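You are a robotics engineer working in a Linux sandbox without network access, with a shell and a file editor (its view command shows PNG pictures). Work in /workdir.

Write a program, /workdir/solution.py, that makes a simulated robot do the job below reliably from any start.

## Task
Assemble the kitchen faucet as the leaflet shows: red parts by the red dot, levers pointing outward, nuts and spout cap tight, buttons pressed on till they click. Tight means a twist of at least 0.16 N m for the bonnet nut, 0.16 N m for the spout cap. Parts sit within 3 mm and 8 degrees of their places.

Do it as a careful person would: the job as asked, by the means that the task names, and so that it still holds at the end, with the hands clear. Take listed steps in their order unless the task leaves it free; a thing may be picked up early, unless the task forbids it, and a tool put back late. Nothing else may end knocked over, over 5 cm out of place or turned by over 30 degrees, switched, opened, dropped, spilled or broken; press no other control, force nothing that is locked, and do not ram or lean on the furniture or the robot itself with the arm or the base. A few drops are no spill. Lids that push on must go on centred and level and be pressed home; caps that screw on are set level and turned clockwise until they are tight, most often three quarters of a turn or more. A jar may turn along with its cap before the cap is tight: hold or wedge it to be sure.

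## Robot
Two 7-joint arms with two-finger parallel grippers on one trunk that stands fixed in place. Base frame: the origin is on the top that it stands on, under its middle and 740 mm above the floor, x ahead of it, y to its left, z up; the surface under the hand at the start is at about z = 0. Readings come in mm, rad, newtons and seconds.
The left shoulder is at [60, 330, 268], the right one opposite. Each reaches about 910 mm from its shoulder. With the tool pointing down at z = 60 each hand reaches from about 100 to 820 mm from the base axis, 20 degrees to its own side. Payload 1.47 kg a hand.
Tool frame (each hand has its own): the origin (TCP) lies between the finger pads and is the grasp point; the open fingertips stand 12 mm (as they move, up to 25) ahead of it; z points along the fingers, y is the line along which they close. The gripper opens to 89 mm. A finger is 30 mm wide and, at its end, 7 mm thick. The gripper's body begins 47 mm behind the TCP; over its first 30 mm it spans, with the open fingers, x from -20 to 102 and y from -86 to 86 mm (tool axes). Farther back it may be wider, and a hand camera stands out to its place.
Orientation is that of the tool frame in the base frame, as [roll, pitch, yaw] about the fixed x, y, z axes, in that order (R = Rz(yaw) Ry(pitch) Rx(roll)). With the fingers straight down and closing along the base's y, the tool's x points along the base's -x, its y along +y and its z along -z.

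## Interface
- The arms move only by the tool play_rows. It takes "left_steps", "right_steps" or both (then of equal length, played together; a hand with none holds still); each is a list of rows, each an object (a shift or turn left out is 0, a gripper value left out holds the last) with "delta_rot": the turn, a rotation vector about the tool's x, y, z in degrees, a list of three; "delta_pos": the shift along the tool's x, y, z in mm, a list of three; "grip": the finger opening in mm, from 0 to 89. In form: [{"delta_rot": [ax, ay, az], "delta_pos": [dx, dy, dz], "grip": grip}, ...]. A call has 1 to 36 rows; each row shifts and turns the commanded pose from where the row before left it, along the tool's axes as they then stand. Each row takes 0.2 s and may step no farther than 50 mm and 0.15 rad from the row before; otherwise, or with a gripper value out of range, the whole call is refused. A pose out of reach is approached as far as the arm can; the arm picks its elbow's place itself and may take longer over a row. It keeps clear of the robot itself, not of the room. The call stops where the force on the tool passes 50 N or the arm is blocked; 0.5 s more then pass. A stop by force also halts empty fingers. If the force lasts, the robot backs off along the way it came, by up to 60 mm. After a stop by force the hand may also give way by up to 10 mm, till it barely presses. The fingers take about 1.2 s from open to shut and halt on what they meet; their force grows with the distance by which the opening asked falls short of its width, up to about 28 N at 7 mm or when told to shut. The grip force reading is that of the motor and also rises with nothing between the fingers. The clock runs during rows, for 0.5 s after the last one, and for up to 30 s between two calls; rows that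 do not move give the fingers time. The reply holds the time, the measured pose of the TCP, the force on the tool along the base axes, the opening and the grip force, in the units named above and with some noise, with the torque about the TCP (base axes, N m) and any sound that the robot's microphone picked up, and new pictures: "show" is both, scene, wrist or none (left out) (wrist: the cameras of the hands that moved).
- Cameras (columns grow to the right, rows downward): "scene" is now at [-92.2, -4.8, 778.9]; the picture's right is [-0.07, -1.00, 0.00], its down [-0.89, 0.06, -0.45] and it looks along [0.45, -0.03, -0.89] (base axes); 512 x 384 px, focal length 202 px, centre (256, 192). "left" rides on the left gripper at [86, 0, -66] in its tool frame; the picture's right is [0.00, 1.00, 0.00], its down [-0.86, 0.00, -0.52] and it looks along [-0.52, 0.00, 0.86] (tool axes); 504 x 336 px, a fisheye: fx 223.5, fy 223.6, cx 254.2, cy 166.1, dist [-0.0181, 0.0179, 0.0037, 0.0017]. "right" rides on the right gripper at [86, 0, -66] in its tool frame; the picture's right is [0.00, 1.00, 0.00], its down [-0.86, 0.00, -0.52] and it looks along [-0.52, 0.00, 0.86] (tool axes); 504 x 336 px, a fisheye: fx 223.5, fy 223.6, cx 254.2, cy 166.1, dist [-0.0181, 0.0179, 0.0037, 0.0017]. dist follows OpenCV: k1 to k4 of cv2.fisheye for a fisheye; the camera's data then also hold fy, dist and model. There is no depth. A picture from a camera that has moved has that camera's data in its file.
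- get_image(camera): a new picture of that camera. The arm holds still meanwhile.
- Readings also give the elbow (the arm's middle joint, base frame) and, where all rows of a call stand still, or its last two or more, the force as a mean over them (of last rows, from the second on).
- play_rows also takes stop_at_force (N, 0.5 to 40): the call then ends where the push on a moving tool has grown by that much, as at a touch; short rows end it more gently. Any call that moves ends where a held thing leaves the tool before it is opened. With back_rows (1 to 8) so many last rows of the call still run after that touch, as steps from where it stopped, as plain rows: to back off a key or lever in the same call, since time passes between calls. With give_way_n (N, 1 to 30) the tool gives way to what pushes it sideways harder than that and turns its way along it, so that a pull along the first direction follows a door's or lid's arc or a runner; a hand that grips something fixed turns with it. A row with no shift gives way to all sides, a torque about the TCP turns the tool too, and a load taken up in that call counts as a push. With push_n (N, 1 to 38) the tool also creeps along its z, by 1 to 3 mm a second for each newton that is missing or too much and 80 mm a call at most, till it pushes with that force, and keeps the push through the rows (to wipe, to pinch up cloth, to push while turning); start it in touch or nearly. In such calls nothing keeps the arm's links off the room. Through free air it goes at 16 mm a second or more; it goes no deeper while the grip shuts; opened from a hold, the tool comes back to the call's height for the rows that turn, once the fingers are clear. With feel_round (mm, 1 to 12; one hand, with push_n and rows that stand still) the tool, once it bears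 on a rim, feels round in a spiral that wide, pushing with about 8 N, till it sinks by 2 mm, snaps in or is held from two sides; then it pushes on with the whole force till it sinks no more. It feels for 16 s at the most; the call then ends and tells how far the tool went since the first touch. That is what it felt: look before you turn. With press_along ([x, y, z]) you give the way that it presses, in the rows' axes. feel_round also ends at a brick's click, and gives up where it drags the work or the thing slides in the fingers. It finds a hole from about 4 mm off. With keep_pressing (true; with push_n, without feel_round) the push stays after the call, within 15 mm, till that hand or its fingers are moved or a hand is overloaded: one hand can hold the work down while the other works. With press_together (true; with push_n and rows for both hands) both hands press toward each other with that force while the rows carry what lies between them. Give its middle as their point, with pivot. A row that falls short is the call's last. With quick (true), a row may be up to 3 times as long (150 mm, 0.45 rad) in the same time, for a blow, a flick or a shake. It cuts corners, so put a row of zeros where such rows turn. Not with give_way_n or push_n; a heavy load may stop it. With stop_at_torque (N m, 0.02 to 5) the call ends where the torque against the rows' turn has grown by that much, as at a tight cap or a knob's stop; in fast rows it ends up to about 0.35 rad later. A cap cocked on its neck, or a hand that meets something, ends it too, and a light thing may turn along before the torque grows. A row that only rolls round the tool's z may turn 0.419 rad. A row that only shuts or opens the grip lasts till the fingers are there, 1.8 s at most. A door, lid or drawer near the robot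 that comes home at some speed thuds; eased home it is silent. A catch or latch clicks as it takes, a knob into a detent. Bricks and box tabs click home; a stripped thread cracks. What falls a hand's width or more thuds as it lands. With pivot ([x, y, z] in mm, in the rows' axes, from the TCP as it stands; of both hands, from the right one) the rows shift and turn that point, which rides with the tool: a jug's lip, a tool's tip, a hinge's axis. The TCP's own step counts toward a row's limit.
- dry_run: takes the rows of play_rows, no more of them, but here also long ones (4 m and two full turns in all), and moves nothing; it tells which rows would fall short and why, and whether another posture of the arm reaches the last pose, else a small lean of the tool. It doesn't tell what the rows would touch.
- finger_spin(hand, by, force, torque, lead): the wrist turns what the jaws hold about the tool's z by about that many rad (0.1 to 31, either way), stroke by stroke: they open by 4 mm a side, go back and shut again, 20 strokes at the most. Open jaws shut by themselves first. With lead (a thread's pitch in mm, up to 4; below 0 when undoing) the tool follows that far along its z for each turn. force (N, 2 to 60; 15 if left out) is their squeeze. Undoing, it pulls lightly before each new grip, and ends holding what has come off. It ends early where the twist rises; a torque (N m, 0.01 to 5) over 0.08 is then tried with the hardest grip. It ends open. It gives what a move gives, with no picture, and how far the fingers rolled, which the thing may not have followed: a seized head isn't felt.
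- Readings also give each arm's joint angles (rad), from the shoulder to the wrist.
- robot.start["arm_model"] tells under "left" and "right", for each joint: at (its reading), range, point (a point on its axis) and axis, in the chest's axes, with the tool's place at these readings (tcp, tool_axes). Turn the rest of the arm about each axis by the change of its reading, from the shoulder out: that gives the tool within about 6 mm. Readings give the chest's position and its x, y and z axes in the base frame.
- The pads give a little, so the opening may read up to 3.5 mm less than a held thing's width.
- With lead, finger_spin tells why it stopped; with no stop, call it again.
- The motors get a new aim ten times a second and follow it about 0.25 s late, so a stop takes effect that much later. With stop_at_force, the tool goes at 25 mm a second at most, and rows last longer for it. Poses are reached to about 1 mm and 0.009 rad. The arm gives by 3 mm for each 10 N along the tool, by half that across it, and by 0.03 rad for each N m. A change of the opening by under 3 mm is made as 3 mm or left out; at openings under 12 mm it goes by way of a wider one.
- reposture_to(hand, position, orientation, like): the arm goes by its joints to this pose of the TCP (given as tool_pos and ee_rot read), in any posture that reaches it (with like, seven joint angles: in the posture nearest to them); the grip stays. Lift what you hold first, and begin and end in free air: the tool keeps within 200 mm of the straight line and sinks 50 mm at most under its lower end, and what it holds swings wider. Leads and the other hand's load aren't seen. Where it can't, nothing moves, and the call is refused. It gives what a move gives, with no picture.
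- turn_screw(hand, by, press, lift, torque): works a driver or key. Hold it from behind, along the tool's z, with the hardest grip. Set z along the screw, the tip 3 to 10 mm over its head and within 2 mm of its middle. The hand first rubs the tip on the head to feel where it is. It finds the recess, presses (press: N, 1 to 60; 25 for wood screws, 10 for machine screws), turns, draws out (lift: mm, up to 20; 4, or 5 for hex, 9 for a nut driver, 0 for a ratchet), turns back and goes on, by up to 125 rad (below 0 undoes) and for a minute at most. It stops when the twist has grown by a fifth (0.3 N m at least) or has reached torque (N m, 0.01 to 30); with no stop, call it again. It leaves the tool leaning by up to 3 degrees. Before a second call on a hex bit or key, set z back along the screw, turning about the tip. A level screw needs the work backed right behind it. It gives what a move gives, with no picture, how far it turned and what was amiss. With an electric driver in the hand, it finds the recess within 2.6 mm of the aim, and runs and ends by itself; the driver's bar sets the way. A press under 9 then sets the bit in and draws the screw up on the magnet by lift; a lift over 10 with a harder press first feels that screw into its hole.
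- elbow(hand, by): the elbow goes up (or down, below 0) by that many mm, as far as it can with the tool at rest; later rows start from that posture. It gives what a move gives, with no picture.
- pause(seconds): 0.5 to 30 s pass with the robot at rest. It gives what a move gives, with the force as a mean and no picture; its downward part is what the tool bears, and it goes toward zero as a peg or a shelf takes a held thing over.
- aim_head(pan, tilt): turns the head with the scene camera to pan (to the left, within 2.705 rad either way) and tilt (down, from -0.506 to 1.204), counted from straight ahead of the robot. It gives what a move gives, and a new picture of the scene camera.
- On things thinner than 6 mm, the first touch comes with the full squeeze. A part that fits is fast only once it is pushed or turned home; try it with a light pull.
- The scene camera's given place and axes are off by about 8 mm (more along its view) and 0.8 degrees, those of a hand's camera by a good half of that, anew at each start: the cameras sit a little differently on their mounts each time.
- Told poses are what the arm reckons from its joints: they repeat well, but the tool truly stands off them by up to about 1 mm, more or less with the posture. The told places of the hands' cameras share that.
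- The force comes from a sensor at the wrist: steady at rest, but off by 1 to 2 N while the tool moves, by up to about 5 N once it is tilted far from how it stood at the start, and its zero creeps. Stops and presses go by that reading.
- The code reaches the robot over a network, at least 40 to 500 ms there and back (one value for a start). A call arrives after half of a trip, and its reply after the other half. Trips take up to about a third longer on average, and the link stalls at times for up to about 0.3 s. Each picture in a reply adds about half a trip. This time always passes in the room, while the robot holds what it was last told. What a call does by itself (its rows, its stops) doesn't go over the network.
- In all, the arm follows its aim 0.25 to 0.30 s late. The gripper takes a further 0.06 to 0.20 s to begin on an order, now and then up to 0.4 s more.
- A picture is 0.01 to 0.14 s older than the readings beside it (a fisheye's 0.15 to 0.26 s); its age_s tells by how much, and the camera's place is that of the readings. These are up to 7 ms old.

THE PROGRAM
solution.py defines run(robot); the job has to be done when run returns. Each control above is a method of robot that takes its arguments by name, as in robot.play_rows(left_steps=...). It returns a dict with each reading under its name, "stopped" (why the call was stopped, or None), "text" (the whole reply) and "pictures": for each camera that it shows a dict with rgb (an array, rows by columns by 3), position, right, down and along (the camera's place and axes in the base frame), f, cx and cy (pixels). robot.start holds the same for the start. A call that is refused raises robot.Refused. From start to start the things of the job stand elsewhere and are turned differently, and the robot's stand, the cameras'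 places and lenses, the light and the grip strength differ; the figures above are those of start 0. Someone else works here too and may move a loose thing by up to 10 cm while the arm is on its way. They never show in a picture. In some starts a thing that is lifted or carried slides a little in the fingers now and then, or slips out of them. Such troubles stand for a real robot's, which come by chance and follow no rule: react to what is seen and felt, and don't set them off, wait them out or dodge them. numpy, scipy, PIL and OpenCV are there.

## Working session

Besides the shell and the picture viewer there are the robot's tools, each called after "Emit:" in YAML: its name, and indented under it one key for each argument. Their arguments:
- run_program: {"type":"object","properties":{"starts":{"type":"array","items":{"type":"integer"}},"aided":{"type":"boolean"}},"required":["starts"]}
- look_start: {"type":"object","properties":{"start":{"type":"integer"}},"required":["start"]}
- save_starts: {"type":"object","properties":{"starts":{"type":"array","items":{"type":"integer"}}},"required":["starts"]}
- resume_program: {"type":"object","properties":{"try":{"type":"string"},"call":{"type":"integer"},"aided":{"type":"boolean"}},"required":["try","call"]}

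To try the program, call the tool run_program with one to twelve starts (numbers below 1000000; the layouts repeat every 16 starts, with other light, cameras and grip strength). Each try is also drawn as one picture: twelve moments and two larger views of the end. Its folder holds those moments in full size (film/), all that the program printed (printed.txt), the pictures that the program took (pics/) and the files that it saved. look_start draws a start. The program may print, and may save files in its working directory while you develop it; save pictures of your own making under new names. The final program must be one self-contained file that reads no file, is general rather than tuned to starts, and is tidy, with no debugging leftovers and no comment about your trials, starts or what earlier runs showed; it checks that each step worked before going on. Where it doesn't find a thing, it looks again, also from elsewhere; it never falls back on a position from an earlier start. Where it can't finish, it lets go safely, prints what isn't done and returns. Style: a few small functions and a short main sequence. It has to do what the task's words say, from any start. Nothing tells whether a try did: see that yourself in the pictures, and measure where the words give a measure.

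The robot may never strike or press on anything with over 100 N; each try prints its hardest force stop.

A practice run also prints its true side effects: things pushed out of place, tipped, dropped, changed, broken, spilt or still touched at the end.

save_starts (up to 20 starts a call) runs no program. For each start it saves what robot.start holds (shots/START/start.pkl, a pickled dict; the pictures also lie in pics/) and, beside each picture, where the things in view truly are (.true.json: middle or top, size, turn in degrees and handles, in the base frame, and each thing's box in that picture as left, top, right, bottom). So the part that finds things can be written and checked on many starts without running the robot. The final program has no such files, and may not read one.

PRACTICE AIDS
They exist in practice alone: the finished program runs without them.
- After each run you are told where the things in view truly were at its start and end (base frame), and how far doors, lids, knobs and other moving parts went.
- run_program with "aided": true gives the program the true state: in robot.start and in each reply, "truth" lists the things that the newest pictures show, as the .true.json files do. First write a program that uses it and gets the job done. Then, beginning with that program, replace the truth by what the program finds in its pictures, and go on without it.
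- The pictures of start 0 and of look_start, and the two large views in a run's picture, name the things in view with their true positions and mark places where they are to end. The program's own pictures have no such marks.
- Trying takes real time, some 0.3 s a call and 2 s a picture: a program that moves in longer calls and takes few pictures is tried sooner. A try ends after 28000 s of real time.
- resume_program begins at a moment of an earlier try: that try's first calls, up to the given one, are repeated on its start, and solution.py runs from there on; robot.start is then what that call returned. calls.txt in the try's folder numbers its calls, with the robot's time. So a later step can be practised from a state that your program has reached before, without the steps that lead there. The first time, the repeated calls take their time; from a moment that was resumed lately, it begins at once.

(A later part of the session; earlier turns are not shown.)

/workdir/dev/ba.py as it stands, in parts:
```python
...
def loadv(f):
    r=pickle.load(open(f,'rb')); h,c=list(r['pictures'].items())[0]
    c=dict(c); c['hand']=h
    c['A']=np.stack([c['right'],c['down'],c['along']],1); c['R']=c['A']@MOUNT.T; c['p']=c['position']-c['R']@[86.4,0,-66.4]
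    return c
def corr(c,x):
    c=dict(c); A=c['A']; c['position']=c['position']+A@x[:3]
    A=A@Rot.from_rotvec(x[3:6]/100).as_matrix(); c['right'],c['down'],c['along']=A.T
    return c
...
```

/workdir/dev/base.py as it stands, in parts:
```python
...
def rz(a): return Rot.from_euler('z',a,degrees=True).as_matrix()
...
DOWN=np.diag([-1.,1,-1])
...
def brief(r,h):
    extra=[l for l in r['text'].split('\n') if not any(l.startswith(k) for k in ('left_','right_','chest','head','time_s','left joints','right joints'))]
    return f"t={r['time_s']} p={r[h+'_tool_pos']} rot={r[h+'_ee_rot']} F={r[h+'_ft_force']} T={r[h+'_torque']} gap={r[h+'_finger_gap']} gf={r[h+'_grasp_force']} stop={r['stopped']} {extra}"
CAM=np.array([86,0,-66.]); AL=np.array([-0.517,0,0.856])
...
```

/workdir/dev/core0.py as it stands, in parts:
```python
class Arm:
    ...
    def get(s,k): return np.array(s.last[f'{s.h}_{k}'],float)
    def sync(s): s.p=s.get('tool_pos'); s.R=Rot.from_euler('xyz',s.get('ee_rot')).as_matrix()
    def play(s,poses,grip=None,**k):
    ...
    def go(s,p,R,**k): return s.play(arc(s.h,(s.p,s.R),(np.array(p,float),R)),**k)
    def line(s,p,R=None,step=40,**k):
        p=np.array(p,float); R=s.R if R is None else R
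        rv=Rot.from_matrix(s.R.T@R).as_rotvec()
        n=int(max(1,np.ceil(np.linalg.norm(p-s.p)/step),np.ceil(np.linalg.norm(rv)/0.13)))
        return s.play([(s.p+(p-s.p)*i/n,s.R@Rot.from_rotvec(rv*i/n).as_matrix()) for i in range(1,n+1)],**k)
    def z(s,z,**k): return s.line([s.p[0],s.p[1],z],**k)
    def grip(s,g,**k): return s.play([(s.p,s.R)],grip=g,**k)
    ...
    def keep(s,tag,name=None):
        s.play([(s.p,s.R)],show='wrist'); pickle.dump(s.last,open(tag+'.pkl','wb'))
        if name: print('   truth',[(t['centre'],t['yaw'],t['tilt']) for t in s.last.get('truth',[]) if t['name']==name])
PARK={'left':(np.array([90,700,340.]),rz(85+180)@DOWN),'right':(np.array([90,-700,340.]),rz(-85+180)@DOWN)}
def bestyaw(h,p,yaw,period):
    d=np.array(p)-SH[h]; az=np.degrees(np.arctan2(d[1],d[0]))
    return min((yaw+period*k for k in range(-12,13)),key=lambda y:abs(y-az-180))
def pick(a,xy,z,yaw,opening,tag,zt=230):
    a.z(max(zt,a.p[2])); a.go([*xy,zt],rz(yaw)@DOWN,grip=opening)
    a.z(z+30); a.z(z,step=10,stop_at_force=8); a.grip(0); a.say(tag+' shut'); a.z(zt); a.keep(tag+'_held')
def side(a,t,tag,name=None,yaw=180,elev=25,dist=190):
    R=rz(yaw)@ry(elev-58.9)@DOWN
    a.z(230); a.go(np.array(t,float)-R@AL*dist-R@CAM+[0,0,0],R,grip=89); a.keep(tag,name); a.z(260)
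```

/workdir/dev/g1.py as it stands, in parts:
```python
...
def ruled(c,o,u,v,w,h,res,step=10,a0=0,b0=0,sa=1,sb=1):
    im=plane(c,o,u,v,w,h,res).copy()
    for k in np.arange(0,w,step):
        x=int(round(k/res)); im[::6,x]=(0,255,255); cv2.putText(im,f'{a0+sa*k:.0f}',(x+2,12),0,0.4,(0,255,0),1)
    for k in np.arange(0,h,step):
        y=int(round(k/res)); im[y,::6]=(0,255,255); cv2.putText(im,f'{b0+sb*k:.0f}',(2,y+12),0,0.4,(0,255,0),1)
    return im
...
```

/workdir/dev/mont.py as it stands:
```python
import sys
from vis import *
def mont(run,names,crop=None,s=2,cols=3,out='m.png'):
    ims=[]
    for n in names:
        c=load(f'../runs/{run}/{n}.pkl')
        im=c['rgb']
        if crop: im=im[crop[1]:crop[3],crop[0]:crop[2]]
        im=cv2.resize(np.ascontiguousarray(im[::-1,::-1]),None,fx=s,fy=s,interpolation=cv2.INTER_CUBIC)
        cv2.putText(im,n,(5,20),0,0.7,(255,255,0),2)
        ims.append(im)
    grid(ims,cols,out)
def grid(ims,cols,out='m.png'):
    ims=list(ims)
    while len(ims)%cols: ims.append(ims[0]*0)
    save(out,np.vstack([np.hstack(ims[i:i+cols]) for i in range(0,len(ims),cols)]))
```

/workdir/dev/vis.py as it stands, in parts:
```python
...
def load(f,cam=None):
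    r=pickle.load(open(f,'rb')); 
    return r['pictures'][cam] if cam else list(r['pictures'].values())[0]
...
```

```bash
cd /workdir/dev; tail -2 ../runs/012_start0/calls.txt; cat >> core0.py <<'EOF'
POST=np.array([400,-49.7]); HOT=POST+[0,101.6]; COLD=POST-[0,101.6]
def roll(a,deg,step,dz=0,**k):
    n=int(np.ceil(abs(deg)/step))
    return a.play([(a.p+[0,0,dz*i/n],rz(-deg*i/n)@a.R) for i in range(1,n+1)],**k)
def say(a,tag): print(tag,a.last['time_s'],a.get('tool_pos'),a.get('ft_force'),a.get('torque'),a.get('finger_gap'),(a.last['stopped'] or '')[:70],[l for l in a.last['text'].split('\n') if 'sound' in l or 'went since' in l or 'heard' in l])
Arm.say=say
def put(a,xy,z0,z1,tag,name,yaw=180,opening=60,feel=None):
    a.go([*xy,max(z0,200)],rz(yaw)@DOWN); a.sync(); a.line([*xy,z0]); a.keep(tag+'_over')
    a.z(z1,step=4,stop_at_force=6); a.say(tag+' down'); a.keep(tag+'_down',name)
    if feel and a.p[2]>feel:
        a.play([(a.p,a.R)]*3,push_n=8,feel_round=4); a.say(tag+' feel'); a.keep(tag+'_feel',name)
    if opening: a.grip(opening); a.z(230); a.keep(tag+'_done',name)
EOF
cat > e6.py <<'EOF'
def run(robot):
    L=Arm(robot,'left'); R=Arm(robot,'right')
    for k in range(5):
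        roll(L,4,2); L.say('more')
    L.grip(46); L.z(200)
    pick(L,(268,302),40,bestyaw('left',(268,302,0),0,10),75,'b1')
    put(L,HOT,175,95,'b1','bell cover',opening=70,feel=106)
    pick(L,(506,253),40,bestyaw('left',(506,253,0),0,10),75,'b2')
    put(L,COLD+[1.5,1],175,95,'b2','bell cover',opening=70,feel=106)
    pick(L,(342,343),26,bestyaw('left',(342,343,0),0,10),65,'ring')
    put(L,POST,175,80,'ring','bearing ring',opening=55,feel=92)
    pick(L,(419,362),42,bestyaw('left',(419,362,0),0,10),40,'div')
    put(L,POST,185,135,'div','spray diverter',opening=35)
    side(L,[400,0,100],'s1',yaw=90+45,elev=20,dist=200)
    L.go(*PARK['left'])
    side(R,[339,-264,16],'capside',yaw=180+20,elev=35,dist=150)
    for k,y in enumerate((235,170,110)): side(R,[375,-396,35],f'spside{k}',yaw=y,elev=35,dist=190)
    side(R,[190,-240,6],'butside',yaw=180+45,elev=40,dist=140)
    side(R,[165,-140,8],'levside',yaw=180+80,elev=40,dist=150)
EOF
cat base.py core0.py e6.py > ../solution.py
```

```text
120 351.7 s play_rows
121 352.7 s play_rows
```

Emit:
resume_program:
  try: "012_start0"
  call: 121
  aided: true

```text
start 0: the program ran to its end; ended at 528 s after 96 calls; force stops 0; side effects: none; picture: runs/013_start0/film.png
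truly, at the start (base frame, mm): hot cartridge middle [476.0, 135.0, 30.0], turned 133.0 degrees; bell cover middle [268.0, 302.0, 20.0], turned 67.0 degrees; lever handle middle [186.0, -110.0, 8.0], turned -4.0 degrees; cold cartridge middle [489.0, -53.0, 30.0], turned -104.0 degrees; bell cover middle [506.0, 253.0, 20.0], turned 169.0 degrees; lever handle middle [145.0, -169.0, 8.0], turned -169.0 degrees; spray diverter middle [419.0, 362.0, 14.0], turned -9.0 degrees; bearing ring middle [342.0, 343.0, 5.0], turned 91.0 degrees; swivel spout middle [375.0, -396.0, 29.0], turned 144.0 degrees; bonnet nut middle [173.0, 4.0, 8.0], turned -149.0 degrees; hot button middle [202.0, -262.0, 6.0], turned 75.0 degrees; bonnet nut middle [299.0, 65.0, 8.0], turned 24.0 degrees; cold button middle [178.0, -219.0, 6.0], turned -17.0 degrees; spout cap middle [339.0, -264.0, 16.0], turned 27.0 degrees; leaflet middle [654.0, -36.0, 133.0], turned -83.0 degrees
truly, at the end (base frame, mm): hot cartridge middle [400.0, 52.0, 93.0], turned 90.0 degrees; bell cover middle [400.0, 52.0, 82.0], turned 130.0 degrees; lever handle middle [186.0, -110.0, 8.0], turned -4.0 degrees; cold cartridge middle [400.0, -152.0, 93.0], turned -90.0 degrees; bell cover middle [400.0, -151.0, 82.0], turned -132.0 degrees; lever handle middle [145.0, -169.0, 8.0], turned -169.0 degrees; spray diverter middle [400.0, -50.0, 122.0], turned 53.0 degrees; bearing ring middle [401.0, -49.0, 67.0], turned 150.0 degrees; swivel spout middle [375.0, -396.0, 29.0], turned 144.0 degrees; hot button middle [202.0, -262.0, 6.0], turned 75.0 degrees; cold button middle [178.0, -219.0, 6.0], turned -17.0 degrees; spout cap middle [339.0, -264.0, 16.0], turned 27.0 degrees
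more 353.8 [ 400.1 -152.    99.1] [-2.7 -5.2 -0.1] [ 0.01 -0.24  0.36] 34.0  []
more 354.9 [ 400.2 -152.    99.2] [-1.7 -5.1 -0.1] [ 0.14 -0.18  0.55] 34.3  []
more 356.1 [ 400.3 -152.    99.1] [-1.3 -5.3 -0.1] [-0.05 -0.08  0.75] 34.3  []
more 357.2 [ 401.4 -152.2   99.2] [-0.9 -5.7 -0.3] [ 0.   -0.15  0.73] 35.6  []
more 358.3 [ 401.7 -152.4   99.3] [ 0.2 -6.2 -0.2] [-0.19 -0.03  0.74] 36.5  []
b1 shut 373.3 [271.6 303.5  42.1] [-0.1  0.2  0.3] [-0.05 -0.01  0.  ] 48.9  []
b1 down 386.7 [400.6  51.9 103.9] [2.1 1.  0.5] [-0.03 -0.08 -0.01] 48.9 stopped in row 20 (left hand): the force on the tool changed by as muc []
   truth [([400.0, 52.0, 82.0], 128.0, 0), ([506.0, 253.0, 20.0], 169.0, 0)]
   truth [([400.0, 52.0, 82.0], 130.0, 0), ([506.0, 253.0, 20.0], 169.0, 0)]
b2 shut 400.7 [505.4 251.7  39.9] [-0.3  0.2  0. ] [-0.04 -0.04 -0.01] 48.9  []
b2 down 413.4 [ 401.5 -150.9  101.8] [-0.4  0.4  0.1] [-0.03 -0.04 -0.01] 48.3 stopped in row 20 (left hand): the force on the tool changed by as muc []
   truth [([400.0, 52.0, 82.0], 130.0, 0), ([401.0, -151.0, 82.0], -132.0, 0)]
   truth [([400.0, 52.0, 82.0], 130.0, 0), ([400.0, -151.0, 82.0], -132.0, 0)]
ring shut 429.1 [340.1 343.2  26.5] [-0.3  0.2  0.3] [-0.03 -0.06 -0.01] 42.9  []
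ring down 443.0 [400.5 -49.6  88.5] [0.1 0.2 0.3] [-0.06  0.   -0.01] 42.9 stopped in row 24 (left hand): the force on the tool changed by as muc []
   truth [([401.0, -49.0, 67.0], 150.0, 0)]
   truth [([401.0, -49.0, 67.0], 150.0, 0)]
div shut 456.9 [417.7 362.5  41.6] [-0.4  0.3  0.2] [-0.05 -0.06 -0.01] 18.9  []
div down 468.7 [399.8 -49.6 151.2] [-0.9  0.2  1. ] [-0.06 -0.06 -0.01] 18.9 stopped in row 11 (left hand): the force on the tool changed by as muc []
   truth [([401.0, -50.0, 123.0], 51.0, 0)]
   truth [([400.0, -50.0, 122.0], 53.0, 0)]
```

```bash
cat /workdir/runs/013_start0/printed.txt
```

```text
more 353.8 [ 400.1 -152.    99.1] [-2.7 -5.2 -0.1] [ 0.01 -0.24  0.36] 34.0  []
more 354.9 [ 400.2 -152.    99.2] [-1.7 -5.1 -0.1] [ 0.14 -0.18  0.55] 34.3  []
more 356.1 [ 400.3 -152.    99.1] [-1.3 -5.3 -0.1] [-0.05 -0.08  0.75] 34.3  []
more 357.2 [ 401.4 -152.2   99.2] [-0.9 -5.7 -0.3] [ 0.   -0.15  0.73] 35.6  []
more 358.3 [ 401.7 -152.4   99.3] [ 0.2 -6.2 -0.2] [-0.19 -0.03  0.74] 36.5  []
b1 shut 373.3 [271.6 303.5  42.1] [-0.1  0.2  0.3] [-0.05 -0.01  0.  ] 48.9  []
b1 down 386.7 [400.6  51.9 103.9] [2.1 1.  0.5] [-0.03 -0.08 -0.01] 48.9 stopped in row 20 (left hand): the force on the tool changed by as muc []
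   truth [([400.0, 52.0, 82.0], 128.0, 0), ([506.0, 253.0, 20.0], 169.0, 0)]
   truth [([400.0, 52.0, 82.0], 130.0, 0), ([506.0, 253.0, 20.0], 169.0, 0)]
b2 shut 400.7 [505.4 251.7  39.9] [-0.3  0.2  0. ] [-0.04 -0.04 -0.01] 48.9  []
b2 down 413.4 [ 401.5 -150.9  101.8] [-0.4  0.4  0.1] [-0.03 -0.04 -0.01] 48.3 stopped in row 20 (left hand): the force on the tool changed by as muc []
   truth [([400.0, 52.0, 82.0], 130.0, 0), ([401.0, -151.0, 82.0], -132.0, 0)]
   truth [([400.0, 52.0, 82.0], 130.0, 0), ([400.0, -151.0, 82.0], -132.0, 0)]
ring shut 429.1 [340.1 343.2  26.5] [-0.3  0.2  0.3] [-0.03 -0.06 -0.01] 42.9  []
ring down 443.0 [400.5 -49.6  88.5] [0.1 0.2 0.3] [-0.06  0.   -0.01] 42.9 stopped in row 24 (left hand): the force on the tool changed by as muc []
   truth [([401.0, -49.0, 67.0], 150.0, 0)]
   truth [([401.0, -49.0, 67.0], 150.0, 0)]
div shut 456.9 [417.7 362.5  41.6] [-0.4  0.3  0.2] [-0.05 -0.06 -0.01] 18.9  []
div down 468.7 [399.8 -49.6 151.2] [-0.9  0.2  1. ] [-0.06 -0.06 -0.01] 18.9 stopped in row 11 (left hand): the force on the tool changed by as muc []
   truth [([401.0, -50.0, 123.0], 51.0, 0)]
   truth [([400.0, -50.0, 122.0], 53.0, 0)]
```

```bash
cd /workdir/dev; python -c "
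from mont import *
mont('013_start0',['b1_over','b1_down','ring_over','ring_down','div_over','s1','capside','spside0','spside1','spside2','butside','levside'],s=1.3,cols=3)
"
```

```text
(no output)
```

View /workdir/dev/m.png

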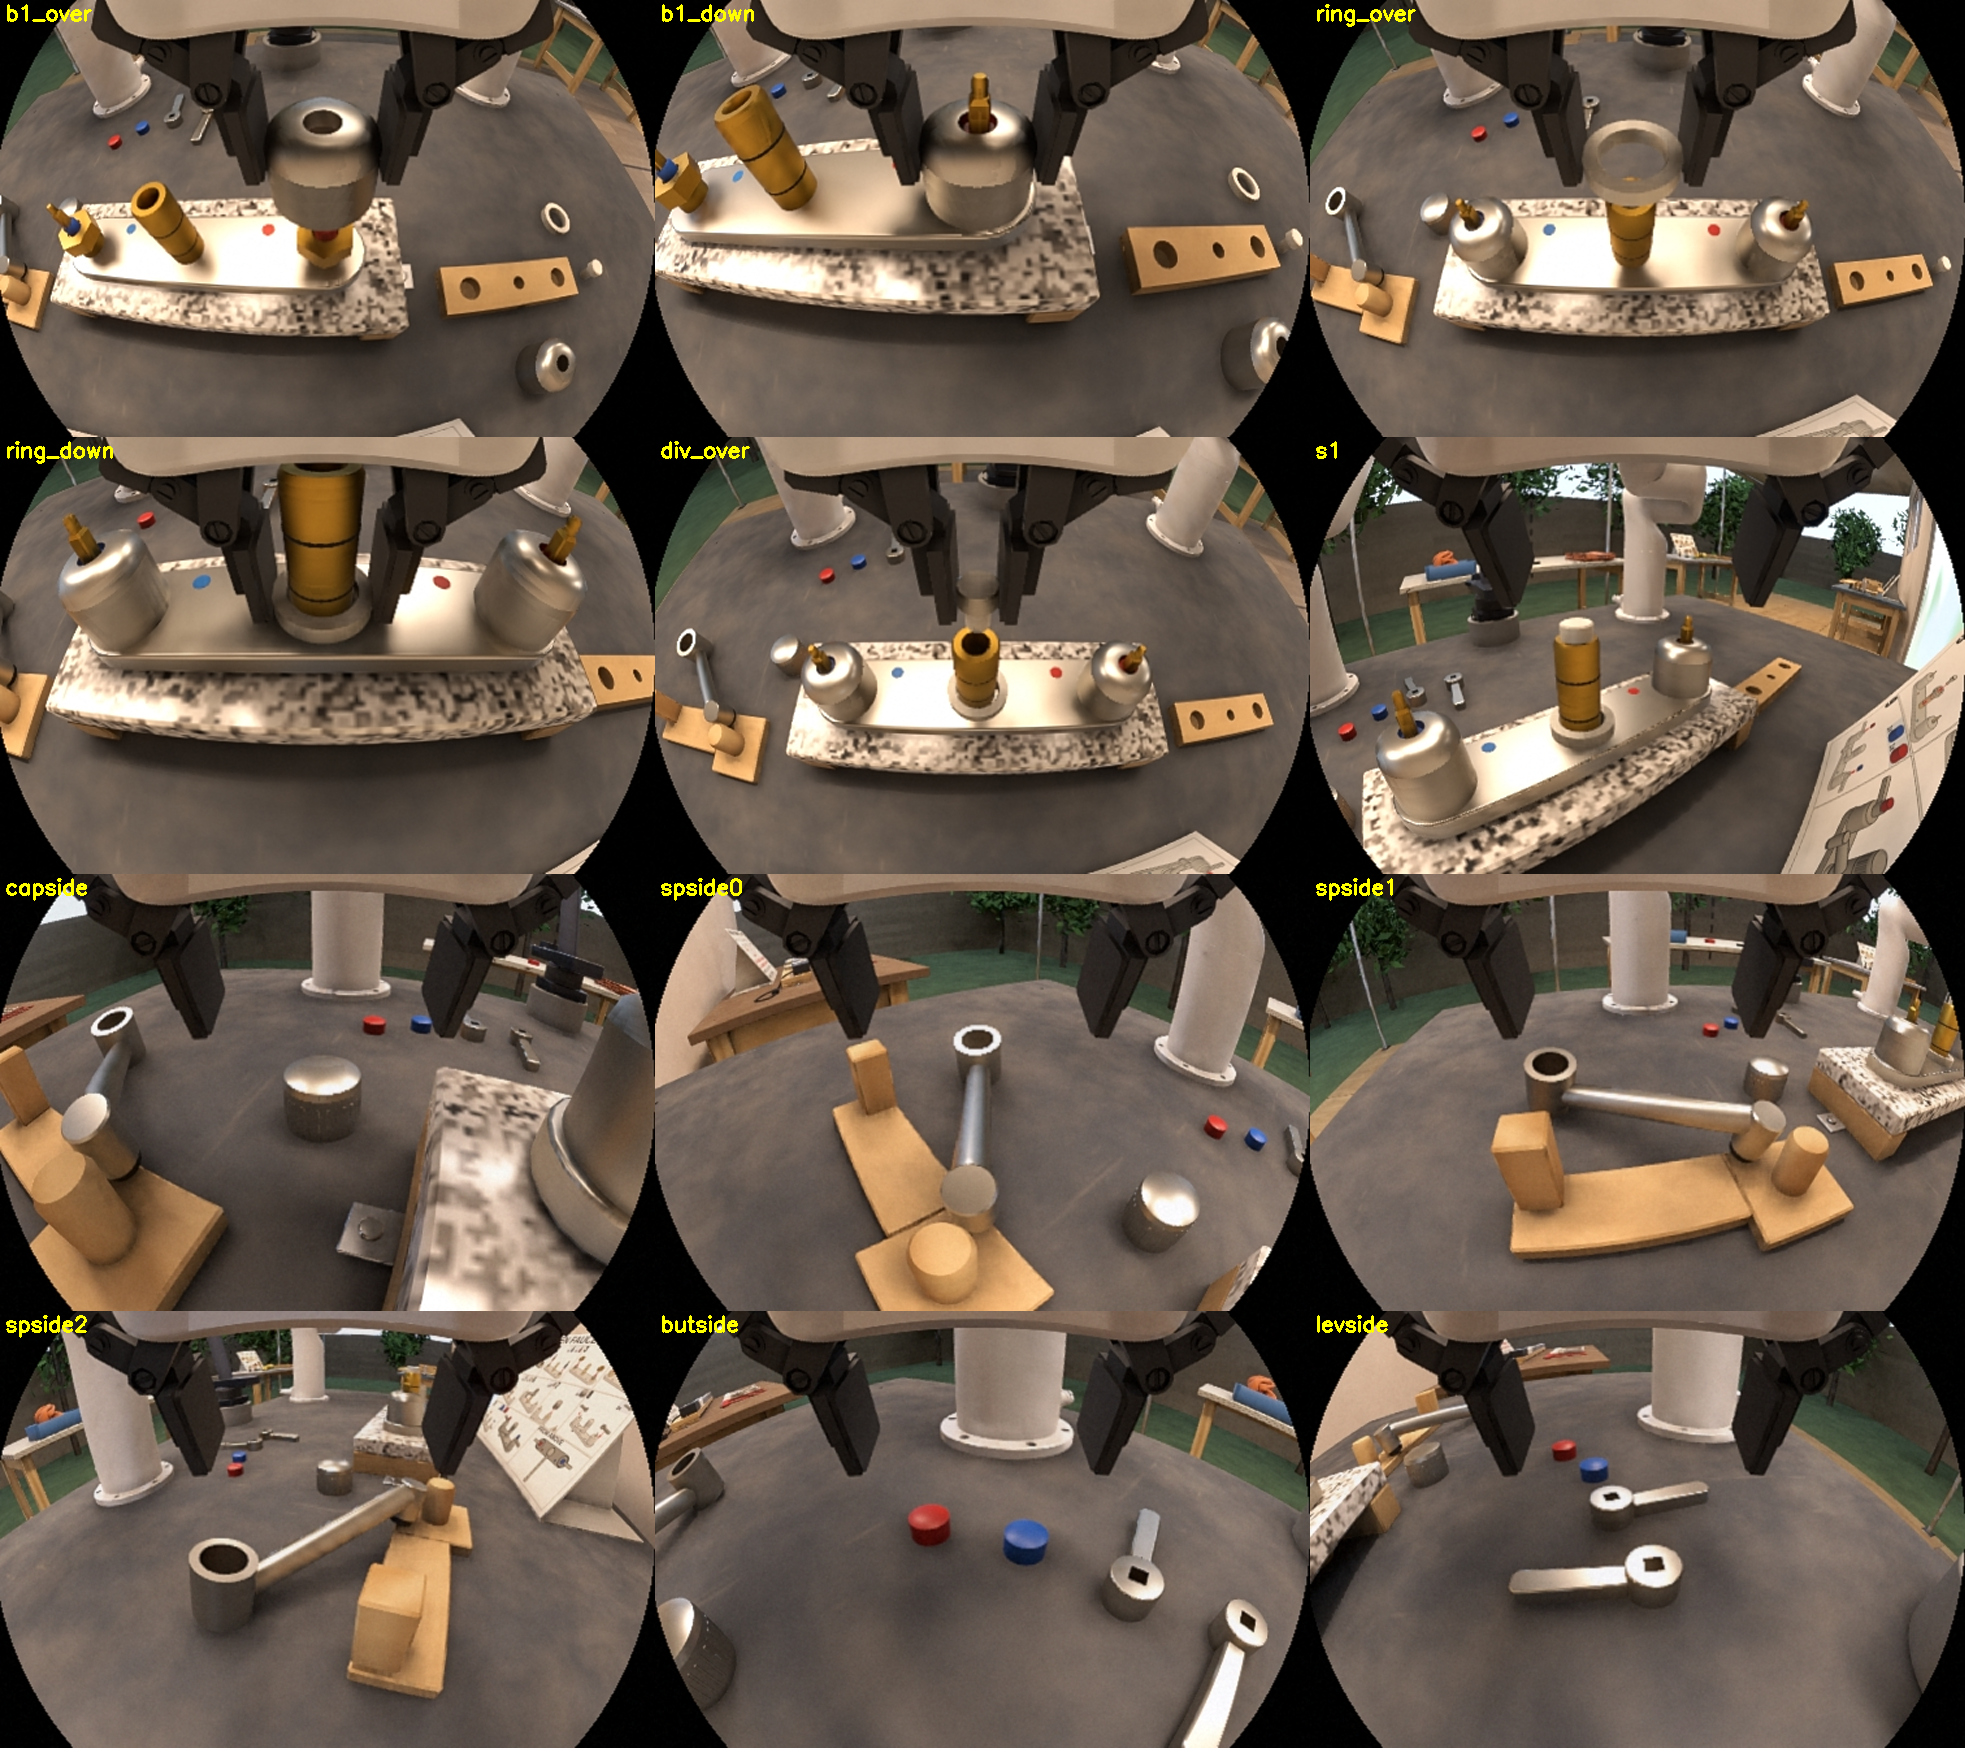

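```bash
cd /workdir/dev
cat > p1_geo.py <<'EOF'
import cv2
import numpy as np
from scipy.optimize import least_squares
from scipy.spatial.transform import Rotation

# ---------------------------------------------------------------- poses (4 x 4, mm and degrees)


def shift(x=0.0, y=0.0, z=0.0):
    T = np.eye(4)
    T[:3, 3] = x, y, z
    return T


def twist(v):
    """Poses from [shift, rotation vector] in the last axis of v."""
    v = np.asarray(v, float)
    T = np.zeros(v.shape[:-1] + (4, 4))
    T[..., :3, :3] = Rotation.from_rotvec(v[..., 3:], degrees=True).as_matrix()
    T[..., :3, 3], T[..., 3, 3] = v[..., :3], 1
    return T


def turn(x=0.0, y=0.0, z=0.0):
    return twist([0, 0, 0, x, y, z])


def untwist(T):
    return np.r_[T[:3, 3], Rotation.from_matrix(T[:3, :3]).as_rotvec(degrees=True)]


def apply(T, points):
    return points @ np.swapaxes(T[..., :3, :3], -1, -2) + T[..., None, :3, 3]


def unit(v):
    return v / (np.linalg.norm(v, axis=-1, keepdims=True) + 1e-9)


def heading(v):
    return np.degrees(np.arctan2(v[1], v[0]))


inv, norm = np.linalg.inv, np.linalg.norm

# ---------------------------------------------------------------- shapes


def loft(colour, profile, sides=0, stretch=1.0, slot=0.0, at=np.eye(4)):
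    """A surface through rings of (radius, height): round, with flats, or drawn out along y."""
    a = np.radians(np.arange(24) * 15 + (0 if sides else 7.5))
    reach = 1 / np.cos((a + np.pi / sides) % (2 * np.pi / sides) - np.pi / sides) if sides else 1
    x, y = reach * np.cos(a), reach * np.sin(a)
    rings = [np.c_[r * x, r * y * stretch + slot * np.sign(y), np.full(24, z)] for r, z in profile]
    rings = apply(at, np.array(rings))
    return colour, rings[:, 3::6] if sides == 4 else rings[:, 2::4] if sides == 6 else rings


def rod(colour, radius, z0, z1, **form):
    return loft(colour, [(0, z0), (radius, z0), (radius, z1), (0, z1)], **form)


def box(colour, x0, x1, y0, y1, z0, z1, at=np.eye(4)):
    middle = at @ shift((x0 + x1) / 2, (y0 + y1) / 2)
    return rod(colour, (x1 - x0) / 2, z0, z1, sides=4, stretch=(y1 - y0) / (x1 - x0), at=middle)


def edge_samples(rings, spacing):
    """Points along a loft's edges, each with its direction and the normals of both faces."""
    ahead = np.roll(rings, -1, 1)
    normal = unit(np.cross(ahead[:-1] - rings[1:], ahead[1:] - rings[:-1]))
    padded = np.concatenate([normal[:1], normal, normal[-1:]])
    hoops = np.stack([rings, ahead, padded[:-1], padded[1:]], 2)
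    hoops[[0, -1], :, 3] = np.cross(unit(ahead - rings), hoops[:, :, 2])[[0, -1]]
    ribs = np.stack([rings[:-1], rings[1:], normal, np.roll(normal, 1, 1)], 2)
    for a, b, left, right in np.concatenate([hoops, ribs]).reshape(-1, 4, 3):
        count = int(np.ceil(norm(b - a) / spacing - 0.05))
        for f in (np.arange(count) + 0.5) / max(count, 1):
            yield a + f * (b - a), unit(b - a), left, right


class Shape:
    """A thing's surface, as coloured triangles and as the edges that a camera may see."""

    def __init__(self, *lofts, spacing=2.0):
        faces, colours = [], []
        for colour, rings in lofts:
            ahead = np.roll(rings, -1, 1)
            for corners in (rings[:-1], ahead[:-1], ahead[1:]), (rings[:-1], ahead[1:], rings[1:]):
                faces += list(np.stack(corners, 2).reshape(-1, 3, 3))
            colours += [colour] * (len(faces) - len(colours))
        faces = np.array(faces)
        area = norm(np.cross(faces[:, 1] - faces[:, 0], faces[:, 2] - faces[:, 0]), axis=1) / 2
        self.faces, self.colours, self.area = faces[area > 0.01], np.array(colours)[area > 0.01], area[area > 0.01]
        self.edges = np.array([e for _, rings in lofts for e in edge_samples(rings, spacing)])

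    def outline(self, eye, others=()):
        """The silhouette and crease points seen from eye, with their directions."""
        point, _, left, right = self.edges.transpose(1, 0, 2)
        a, b = ((eye - point) * left).sum(1) > 0, ((eye - point) * right).sum(1) > 0
        edges = self.edges[(a != b) | (a & ((left * right).sum(1) < 0.6))]
        lifted = edges[:, 0] + 0.15 * unit(edges[:, 2] + edges[:, 3])
        return edges[~hidden(eye, lifted, np.concatenate([self.faces, *others]))][:, :2]


def hidden(eye, points, faces):
    """Which points lie behind one of the triangles."""
    a, b, c = (faces - eye).transpose(1, 0, 2)
    volume = (a * np.cross(b, c)).sum(1)
    a, b, c, volume = (v[volume < -1e-6] for v in (a, b, c, volume))
    u, v, w = ((points - eye) @ (n / volume[:, None]).T for n in (np.cross(b, c), np.cross(c, a), np.cross(a, b)))
    return ((u >= 0) & (v >= 0) & (w >= 0) & (u + v + w > 1.001)).any(1)


EOF
cat > t1.py <<'EOF'
from ba import *
from mont import grid
from g1 import ruled
X=np.array([0.27,-1.22,-2.99,-0.81,-0.37,0.39])
def L(r,n): return corr(loadv(f'../runs/{r}_start0/{n}.pkl'),X)
ims=[]
for c in (L('013','spside1'),L('013','spside2'),L('004','sp2')):
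    hub=np.array([333,-455.,0]); u=np.array([np.cos(np.radians(54)),np.sin(np.radians(54)),0])
    ims.append(ruled(c,hub-u*40+[0,0,80],u,[0,0,-1],220,90,0.2,10,-40,80,1,-1))
grid(ims,1)
EOF
python t1.py
```

```text
(no output)
```

View /workdir/dev/m.png

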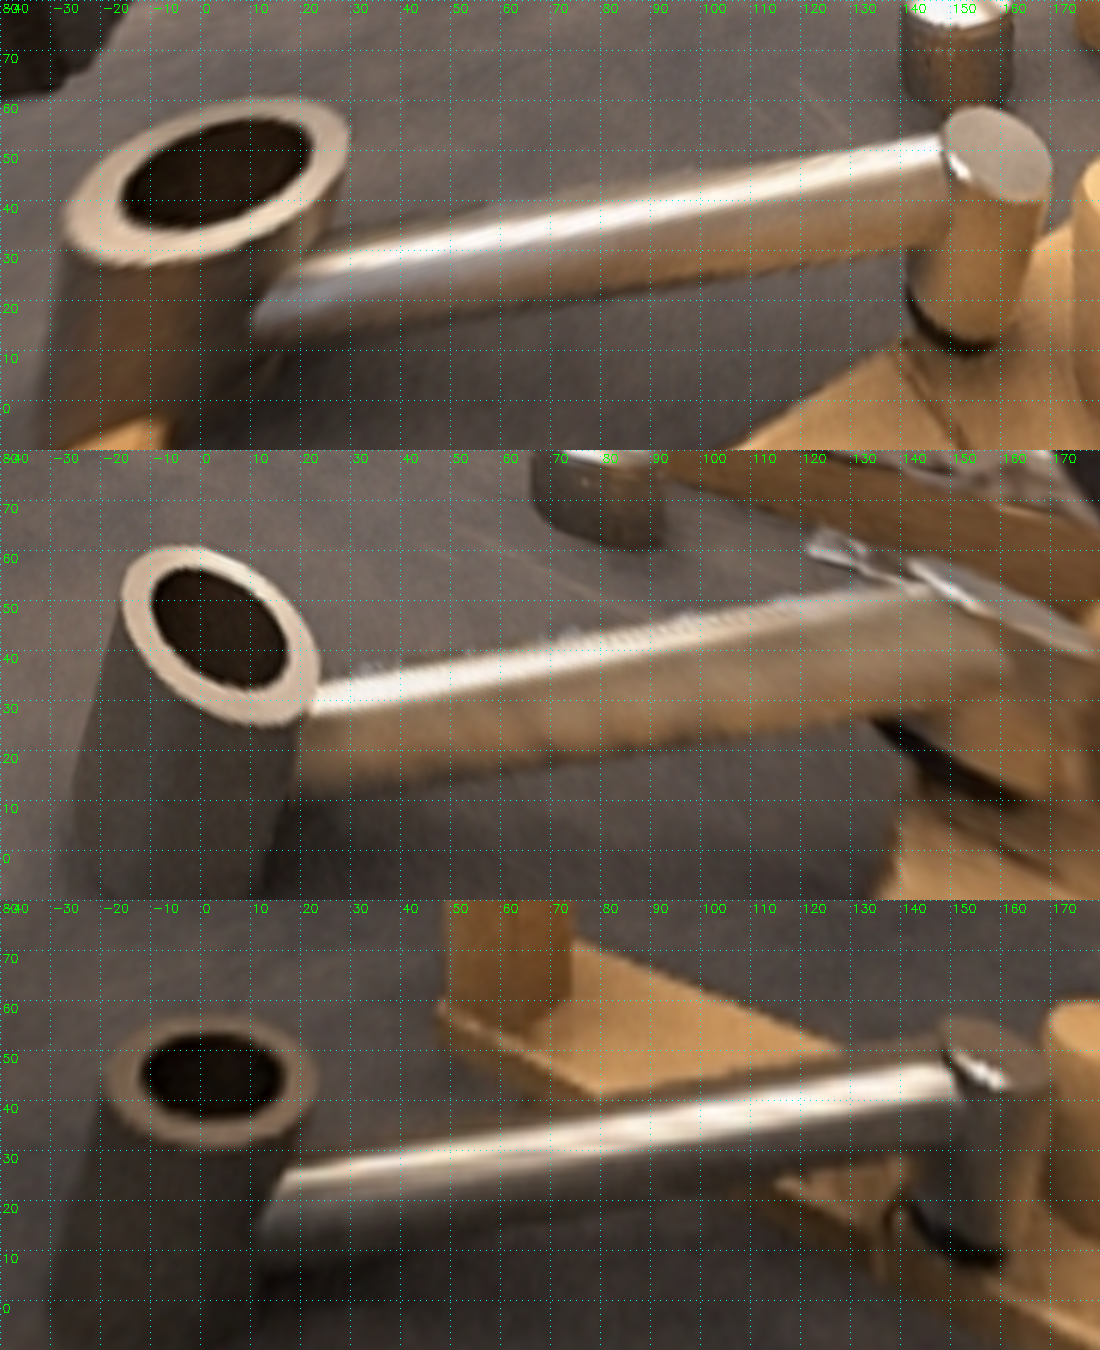

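```bash
cd /workdir/dev; cat > p2_view.py <<'EOF'
# ---------------------------------------------------------------- pictures

MOUNT = shift(86.4, 0, -66.4) @ turn(y=-31.13) @ turn(z=90)


def fingertip(gap):
    """How far the fingertips stand ahead of the tool's origin."""
    return np.sqrt(55 ** 2 - ((gap - 18) / 2) ** 2) - 29.7


def finger_faces(gap):
    """Triangles that enclose what the hand camera sees of its own gripper, in the tool frame."""
    y, tip = gap / 2, fingertip(gap)
    side = [box('', -16, 16, y - 0.7, y + 9, tip - 45, tip + 1), box('', -17, 17, y, y + 30, tip - 70, tip - 36)]
    side = np.concatenate([Shape(b, spacing=1e4).faces for b in side])
    return np.concatenate([side, apply(turn(z=180), side)])


class View:
    """A picture from a hand camera; mount is that camera's own correction, shared by its views."""

    def __init__(self, picture, mount, gap):
        self.picture, self.mount, self.told = picture, mount, np.eye(4)
        self.told[:3] = np.transpose([picture[k] for k in ('right', 'down', 'along', 'position')])
        self.tool = self.told @ inv(MOUNT)
        self.fingers = apply(self.tool, finger_faces(gap))
        self.rgb = cv2.GaussianBlur(np.float32(picture['rgb']), (0, 0), 0.7)
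        tone = np.log(self.rgb + 40)
        gx, gy = cv2.Scharr(tone, -1, 1, 0) / 32, cv2.Scharr(tone, -1, 0, 1) / 32
        self.slope = np.dstack([gx, gy])
        grain = np.dstack([(gx * gx - gy * gy).mean(2), 2 * (gx * gy).mean(2)])
        self.grain = grain / (norm(grain, axis=2, keepdims=True) + 0.025 ** 2)

    @property
    def camera(self):
        return self.told @ self.mount

    def pixels(self, points):
        """Where points given in the camera's frame show in the picture."""
        p = self.picture
        r = norm(points[..., :2], axis=-1) + 1e-9
        a = np.arctan2(r, points[..., 2])
        a = a * np.polyval([*p['dist'][::-1], 1], a * a)
        return points[..., :2] * (a / r)[..., None] * [p['f'], p['fy']] + [p['cx'], p['cy']]

    def project(self, T, points):
        return self.pixels(apply(inv(self.camera) @ T, points))

    def covers(self, uv):
        u, v = uv[..., 0] - self.picture['cx'], uv[..., 1] - self.picture['cy']
        return (np.hypot(u, v) < 243) & (v > -162) & (v < 128)

    def outline(self, shape, T, others=()):
        """The edge points of shape at T that this picture should show, with their directions."""
        back = inv(T)
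        edges = shape.outline((back @ self.camera)[:3, 3], [apply(back, f) for f in (self.fingers, *others)])
        return edges[self.covers(self.project(T, edges[:, 0]))]

    def trace(self, T, edges):
        """The pixels of edge points, and the unit normals of the edges there."""
        uv = self.project(T, edges[:, 0])
        along = unit(self.project(T, edges[:, 0] + edges[:, 1]) - uv)
        return uv, along[..., ::-1] * [1, -1]


def sample(image, uv):
    flat = np.float32(uv).reshape(-1, uv.shape[-2] if uv.ndim > 2 else 1, 2)
    if not flat.size:
        return np.zeros(uv.shape[:-1] + image.shape[2:])
    return cv2.remap(image, flat, None, cv2.INTER_LINEAR).reshape(uv.shape[:-1] + image.shape[2:])


def agreement(view, T, edges):
    """For each edge point and pose: 1 where the picture has an edge running the same way, -1 across."""
    uv, n = view.trace(T, edges)
    grain = sample(view.grain, uv)
    return grain[..., 0] * (n[..., 0] ** 2 - n[..., 1] ** 2) + grain[..., 1] * 2 * n[..., 0] * n[..., 1]


def nearest_edges(view, T, edges, reach):
    """For each edge point: the pixel of the picture's edge close by, its normal, and a weight."""
    uv, n = view.trace(T, edges)
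    steps = np.arange(-reach - 1, reach + 1.1, 0.5)
    slope = sample(view.slope, uv[:, None] + steps[:, None] * n[:, None])
    across = norm(slope[..., :3] * n[:, None, :1] + slope[..., 3:] * n[:, None, 1:], axis=-1)
    purity = (across / (norm(slope, axis=-1) + 1e-9))[:, 1:-1] ** 4
    before, here, after = across[:, :-2], across[:, 1:-1], across[:, 2:]
    merit = (here >= before) * (here > after) * purity * here / (here + 0.06)
    best = np.arange(len(uv)), (merit * np.exp(-(steps[1:-1] / reach) ** 2)).argmax(1)
    peak = steps[1:-1][best[1]] + np.clip((after - before) / (4 * abs(2 * here - before - after) + 1e-9), -0.25, 0.25)[best]
    return uv + peak[:, None] * n, n, merit[best]


def adjust(shape, views, pose_in, count, reaches=(4, 3, 2, 1.5), others=()):
    """Finds the count numbers x (each about 1 in size) with which shape at pose_in(x, view) fits the pictures."""
    x = np.zeros(count)
    for reach in reaches:
        edges = [view.outline(shape, pose_in(x, view), others) for view in views]
        found = [nearest_edges(view, pose_in(x, view), e, reach) for view, e in zip(views, edges)]

        def misfit(x):
            miss = [(((view.project(pose_in(x, view), e[:, 0]) - uv) * n).sum(1), weight)
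                    for view, e, (uv, n, weight) in zip(views, edges, found)]
            return np.concatenate([x] + [m * np.sqrt(w / (1 + abs(m) * 4 / reach) ** 1.5) for m, w in miss])

        x = least_squares(misfit, x, xtol=1e-3, ftol=1e-4, max_nfev=12).x
    return x


def refine(shape, T, views, spread, axes=None, **options):
    """The pose near T that fits best; spread says how far it may shift along and turn about the axes."""
    frame, free = T.copy(), np.diag(spread)[np.flatnonzero(spread)]
    frame[:3, :3] = np.eye(3) if axes is None else axes[:3, :3]

    def pose_in(x, view=None):
        return frame @ twist(x @ free) @ inv(frame) @ T

    return pose_in(adjust(shape, views, pose_in, len(free), **options))


EOF
cat > tools.py <<'EOF'
import pickle,glob,time,sys
for f in ('p1_geo','p2_view'): exec(open(f'/workdir/dev/{f}.py').read())
np.set_printoptions(precision=2,suppress=True,linewidth=200)
def mount(x): return twist(np.r_[x[:3],np.degrees(np.array(x[3:])/100)])
M0={'right':mount([0.27,-1.22,-2.99,-0.81,-0.37,0.39]),'left':np.eye(4)}
def LV(f,M=M0):
    r=pickle.load(open(f if f[0]=='/' else f'/workdir/runs/{f}.pkl','rb')); h,p=list(r['pictures'].items())[0]
    v=View(p,M[h],r[h+'_finger_gap']); v.hand=h; v.reply=r; return v
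def draw(v,items,size=360,zoom=None,centre=None,text='',others=()):
    pts=[v.project(T,v.outline(s,T,others)[:,0]) for s,T in items]
    allp=np.concatenate(pts) if pts else np.zeros((0,2))
    if centre is None: centre=(allp.min(0)+allp.max(0))/2 if len(allp) else np.array([252,168])
    if zoom is None: zoom=min(8,size/(np.ptp(allp,axis=0).max()+16)) if len(allp) else 1
    w,h=(size,size) if np.isscalar(size) else size
    A=np.array([[-zoom,0,w/2+zoom*centre[0]],[0,-zoom,h/2+zoom*centre[1]]])
    im=cv2.warpAffine(np.ascontiguousarray(v.picture['rgb']),A,(w,h),flags=cv2.INTER_CUBIC)
    for u in allp@A[:,:2].T+A[:,2]: cv2.circle(im,(int(u[0]*16),int(u[1]*16)),12,(0,255,0),-1,cv2.LINE_AA,4)
    cv2.putText(im,text,(3,14),0,0.45,(255,255,0),1)
    return im
def grid(ims,cols,out='/workdir/dev/m.png'):
    ims=list(ims)
    while len(ims)%cols: ims.append(ims[0]*0)
    cv2.imwrite(out,np.vstack([np.hstack(ims[i:i+cols]) for i in range(0,len(ims),cols)])[...,::-1])
def dimfit(make,d0,groups,sig=1.5,reaches=(3,2,1.5,1.2),cams=None):
    """make(d)->list of lofts; groups: list of [T,views,spread]; cams: dict hand->mount to be refined"""
    keys=list(d0); d=dict(d0); keys=[k for k in keys if not k.startswith('_')]
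    for reach in reaches:
        S=Shape(*make(d)); rows=[]
        dS=[]
        for k in keys:
            dS.append(Shape(*make({**d,k:d[k]+1e-5})).edges)
            if dS[-1].shape!=S.edges.shape: dS[-1]=Shape(*make({**d,k:d[k]-1e-5})).edges; dS[-1]=2*S.edges-dS[-1]
        D=np.array([(e[:,0]-S.edges[:,0])/1e-5 for e in dS]).reshape(len(keys),-1,3)
        from scipy.spatial import cKDTree
        tree=cKDTree(S.edges[:,:2].reshape(-1,6))
        obs=[]
        for g,(T,views,spread) in enumerate(groups):
            for v in views:
                e=v.outline(S,T); idx=tree.query(e.reshape(-1,6))[1]
                obs.append((g,v,e,D[:,idx],nearest_edges(v,T,e,reach)))
        nk=len(keys); hands=list(cams or [])
        base={h:cams[h].copy() for h in hands}
        def poses(x): return [shift(*T[:3,3])@twist(x[nk+6*g:nk+6*g+6]*np.array(s))@shift(*-T[:3,3])@T for g,(T,_,s) in enumerate(groups)]
        def f(x):
            Ts=poses(x); out=[x*0.3]
            for i,h in enumerate(hands): cams[h][:]=base[h]@twist(x[len(x)-6*i-6:len(x)-6*i]*[3,3,3,.5,.5,.5])
            for g,v,e,Dg,(uv,n,w) in obs:
                m=((v.project(Ts[g],e[:,0]+np.tensordot(x[:nk]*sig,Dg,1))-uv)*n).sum(1)
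                out.append(m*np.sqrt(w/(1+abs(m)*4/reach)**1.5))
            return np.concatenate(out)
        x=least_squares(f,np.zeros(nk+6*len(groups)+6*len(hands)),max_nfev=10).x; f(x)
        for k,dx in zip(keys,x): d[k]+=dx*sig
        for g,T in zip(groups,poses(x)): g[0]=T
    print({k:round(float(v),2) for k,v in d.items()})
    return Shape(*make(d))
EOF
cat > t2.py <<'EOF'
from tools import *
def body(d):
    socks=[]
    for s in (1,-1):
        at=shift(0,s*d['pitch'])
        socks+=[loft('brass',[(d['sr'],d['pz']),(d['sr'],d['sz']),(0,d['sz'])],at=at),
                loft('dark',[(d['hx'],d['sz']+.02),(0,d['sz']+.02)],sides=4,stretch=d['hy']/d['hx'],at=at),
                loft('red',[(d['dr'],d['pz']+.1),(0,d['pz']+.1)],at=shift(d['dx'],s*d['dy']))]
    return [box('stone',-d['a'],d['a'],-d['b'],d['b'],d['z0'],d['z1']),
      loft('steel',[(d['pr'],d['z1']),(d['pr'],d['pz']-1),(d['pr']-1,d['pz']),(0,d['pz'])],slot=d['slot']),
      loft('brass',[(d['r'],d['pz']),(d['r'],d['top']),(d['ri'],d['top']),(d['ri'],d['top']-20)]),*socks]
d=dict(pitch=101.6,sr=13.2,pz=62.5,sz=84,hx=8.1,hy=9.85,dr=4.5,dx=-16,dy=59,a=55,b=152.5,z0=28,z1=48,pr=28,slot=100,r=13,ri=7.75,top=126)
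if __name__=='__main__':
    V=[LV('004_start0/'+n) for n in 'cold0 cold1 cold2 post0 post1 post2 hot0 hot1 hot2'.split() if glob.glob('/workdir/runs/004_start0/'+n+'.pkl')]+[LV(f'005_start0/calR{i}') for i in range(7)]
    print([v.hand for v in V])
    G=[[shift(400,-49.7),V,[2,2,0,0,0,1]]]
    S=dimfit(body,d,G,reaches=(5,4,3,2,1.5,1.2),cams={'right':M0['right']}); print(untwist(G[0][0]),untwist(M0['right']))
    grid([draw(v,[(S,G[0][0])],(900,500),2.2) for v in V[:12:2]],2)
EOF
time python t2.py
```

```text
Traceback (most recent call last):
  File "/workdir/dev/t2.py", line 14, in <module>
    V=[LV('004_start0/'+n) for n in 'cold0 cold1 cold2 post0 post1 post2 hot0 hot1 hot2'.split() if glob.glob('/workdir/runs/004_start0/'+n+'.pkl')]+[LV(f'005_start0/calR{i}') for i in range(7)]
       ~~^^^^^^^^^^^^^^^^^
  File "/workdir/dev/tools.py", line 8, in LV
    v=View(p,M[h],r[h+'_finger_gap']); v.hand=h; v.reply=r; return v
                  ~^^^^^^^^^^^^^^^^^
KeyError: 'right_finger_gap'

real	0m0.328s
user	0m0.442s
sys	0m0.052s
```

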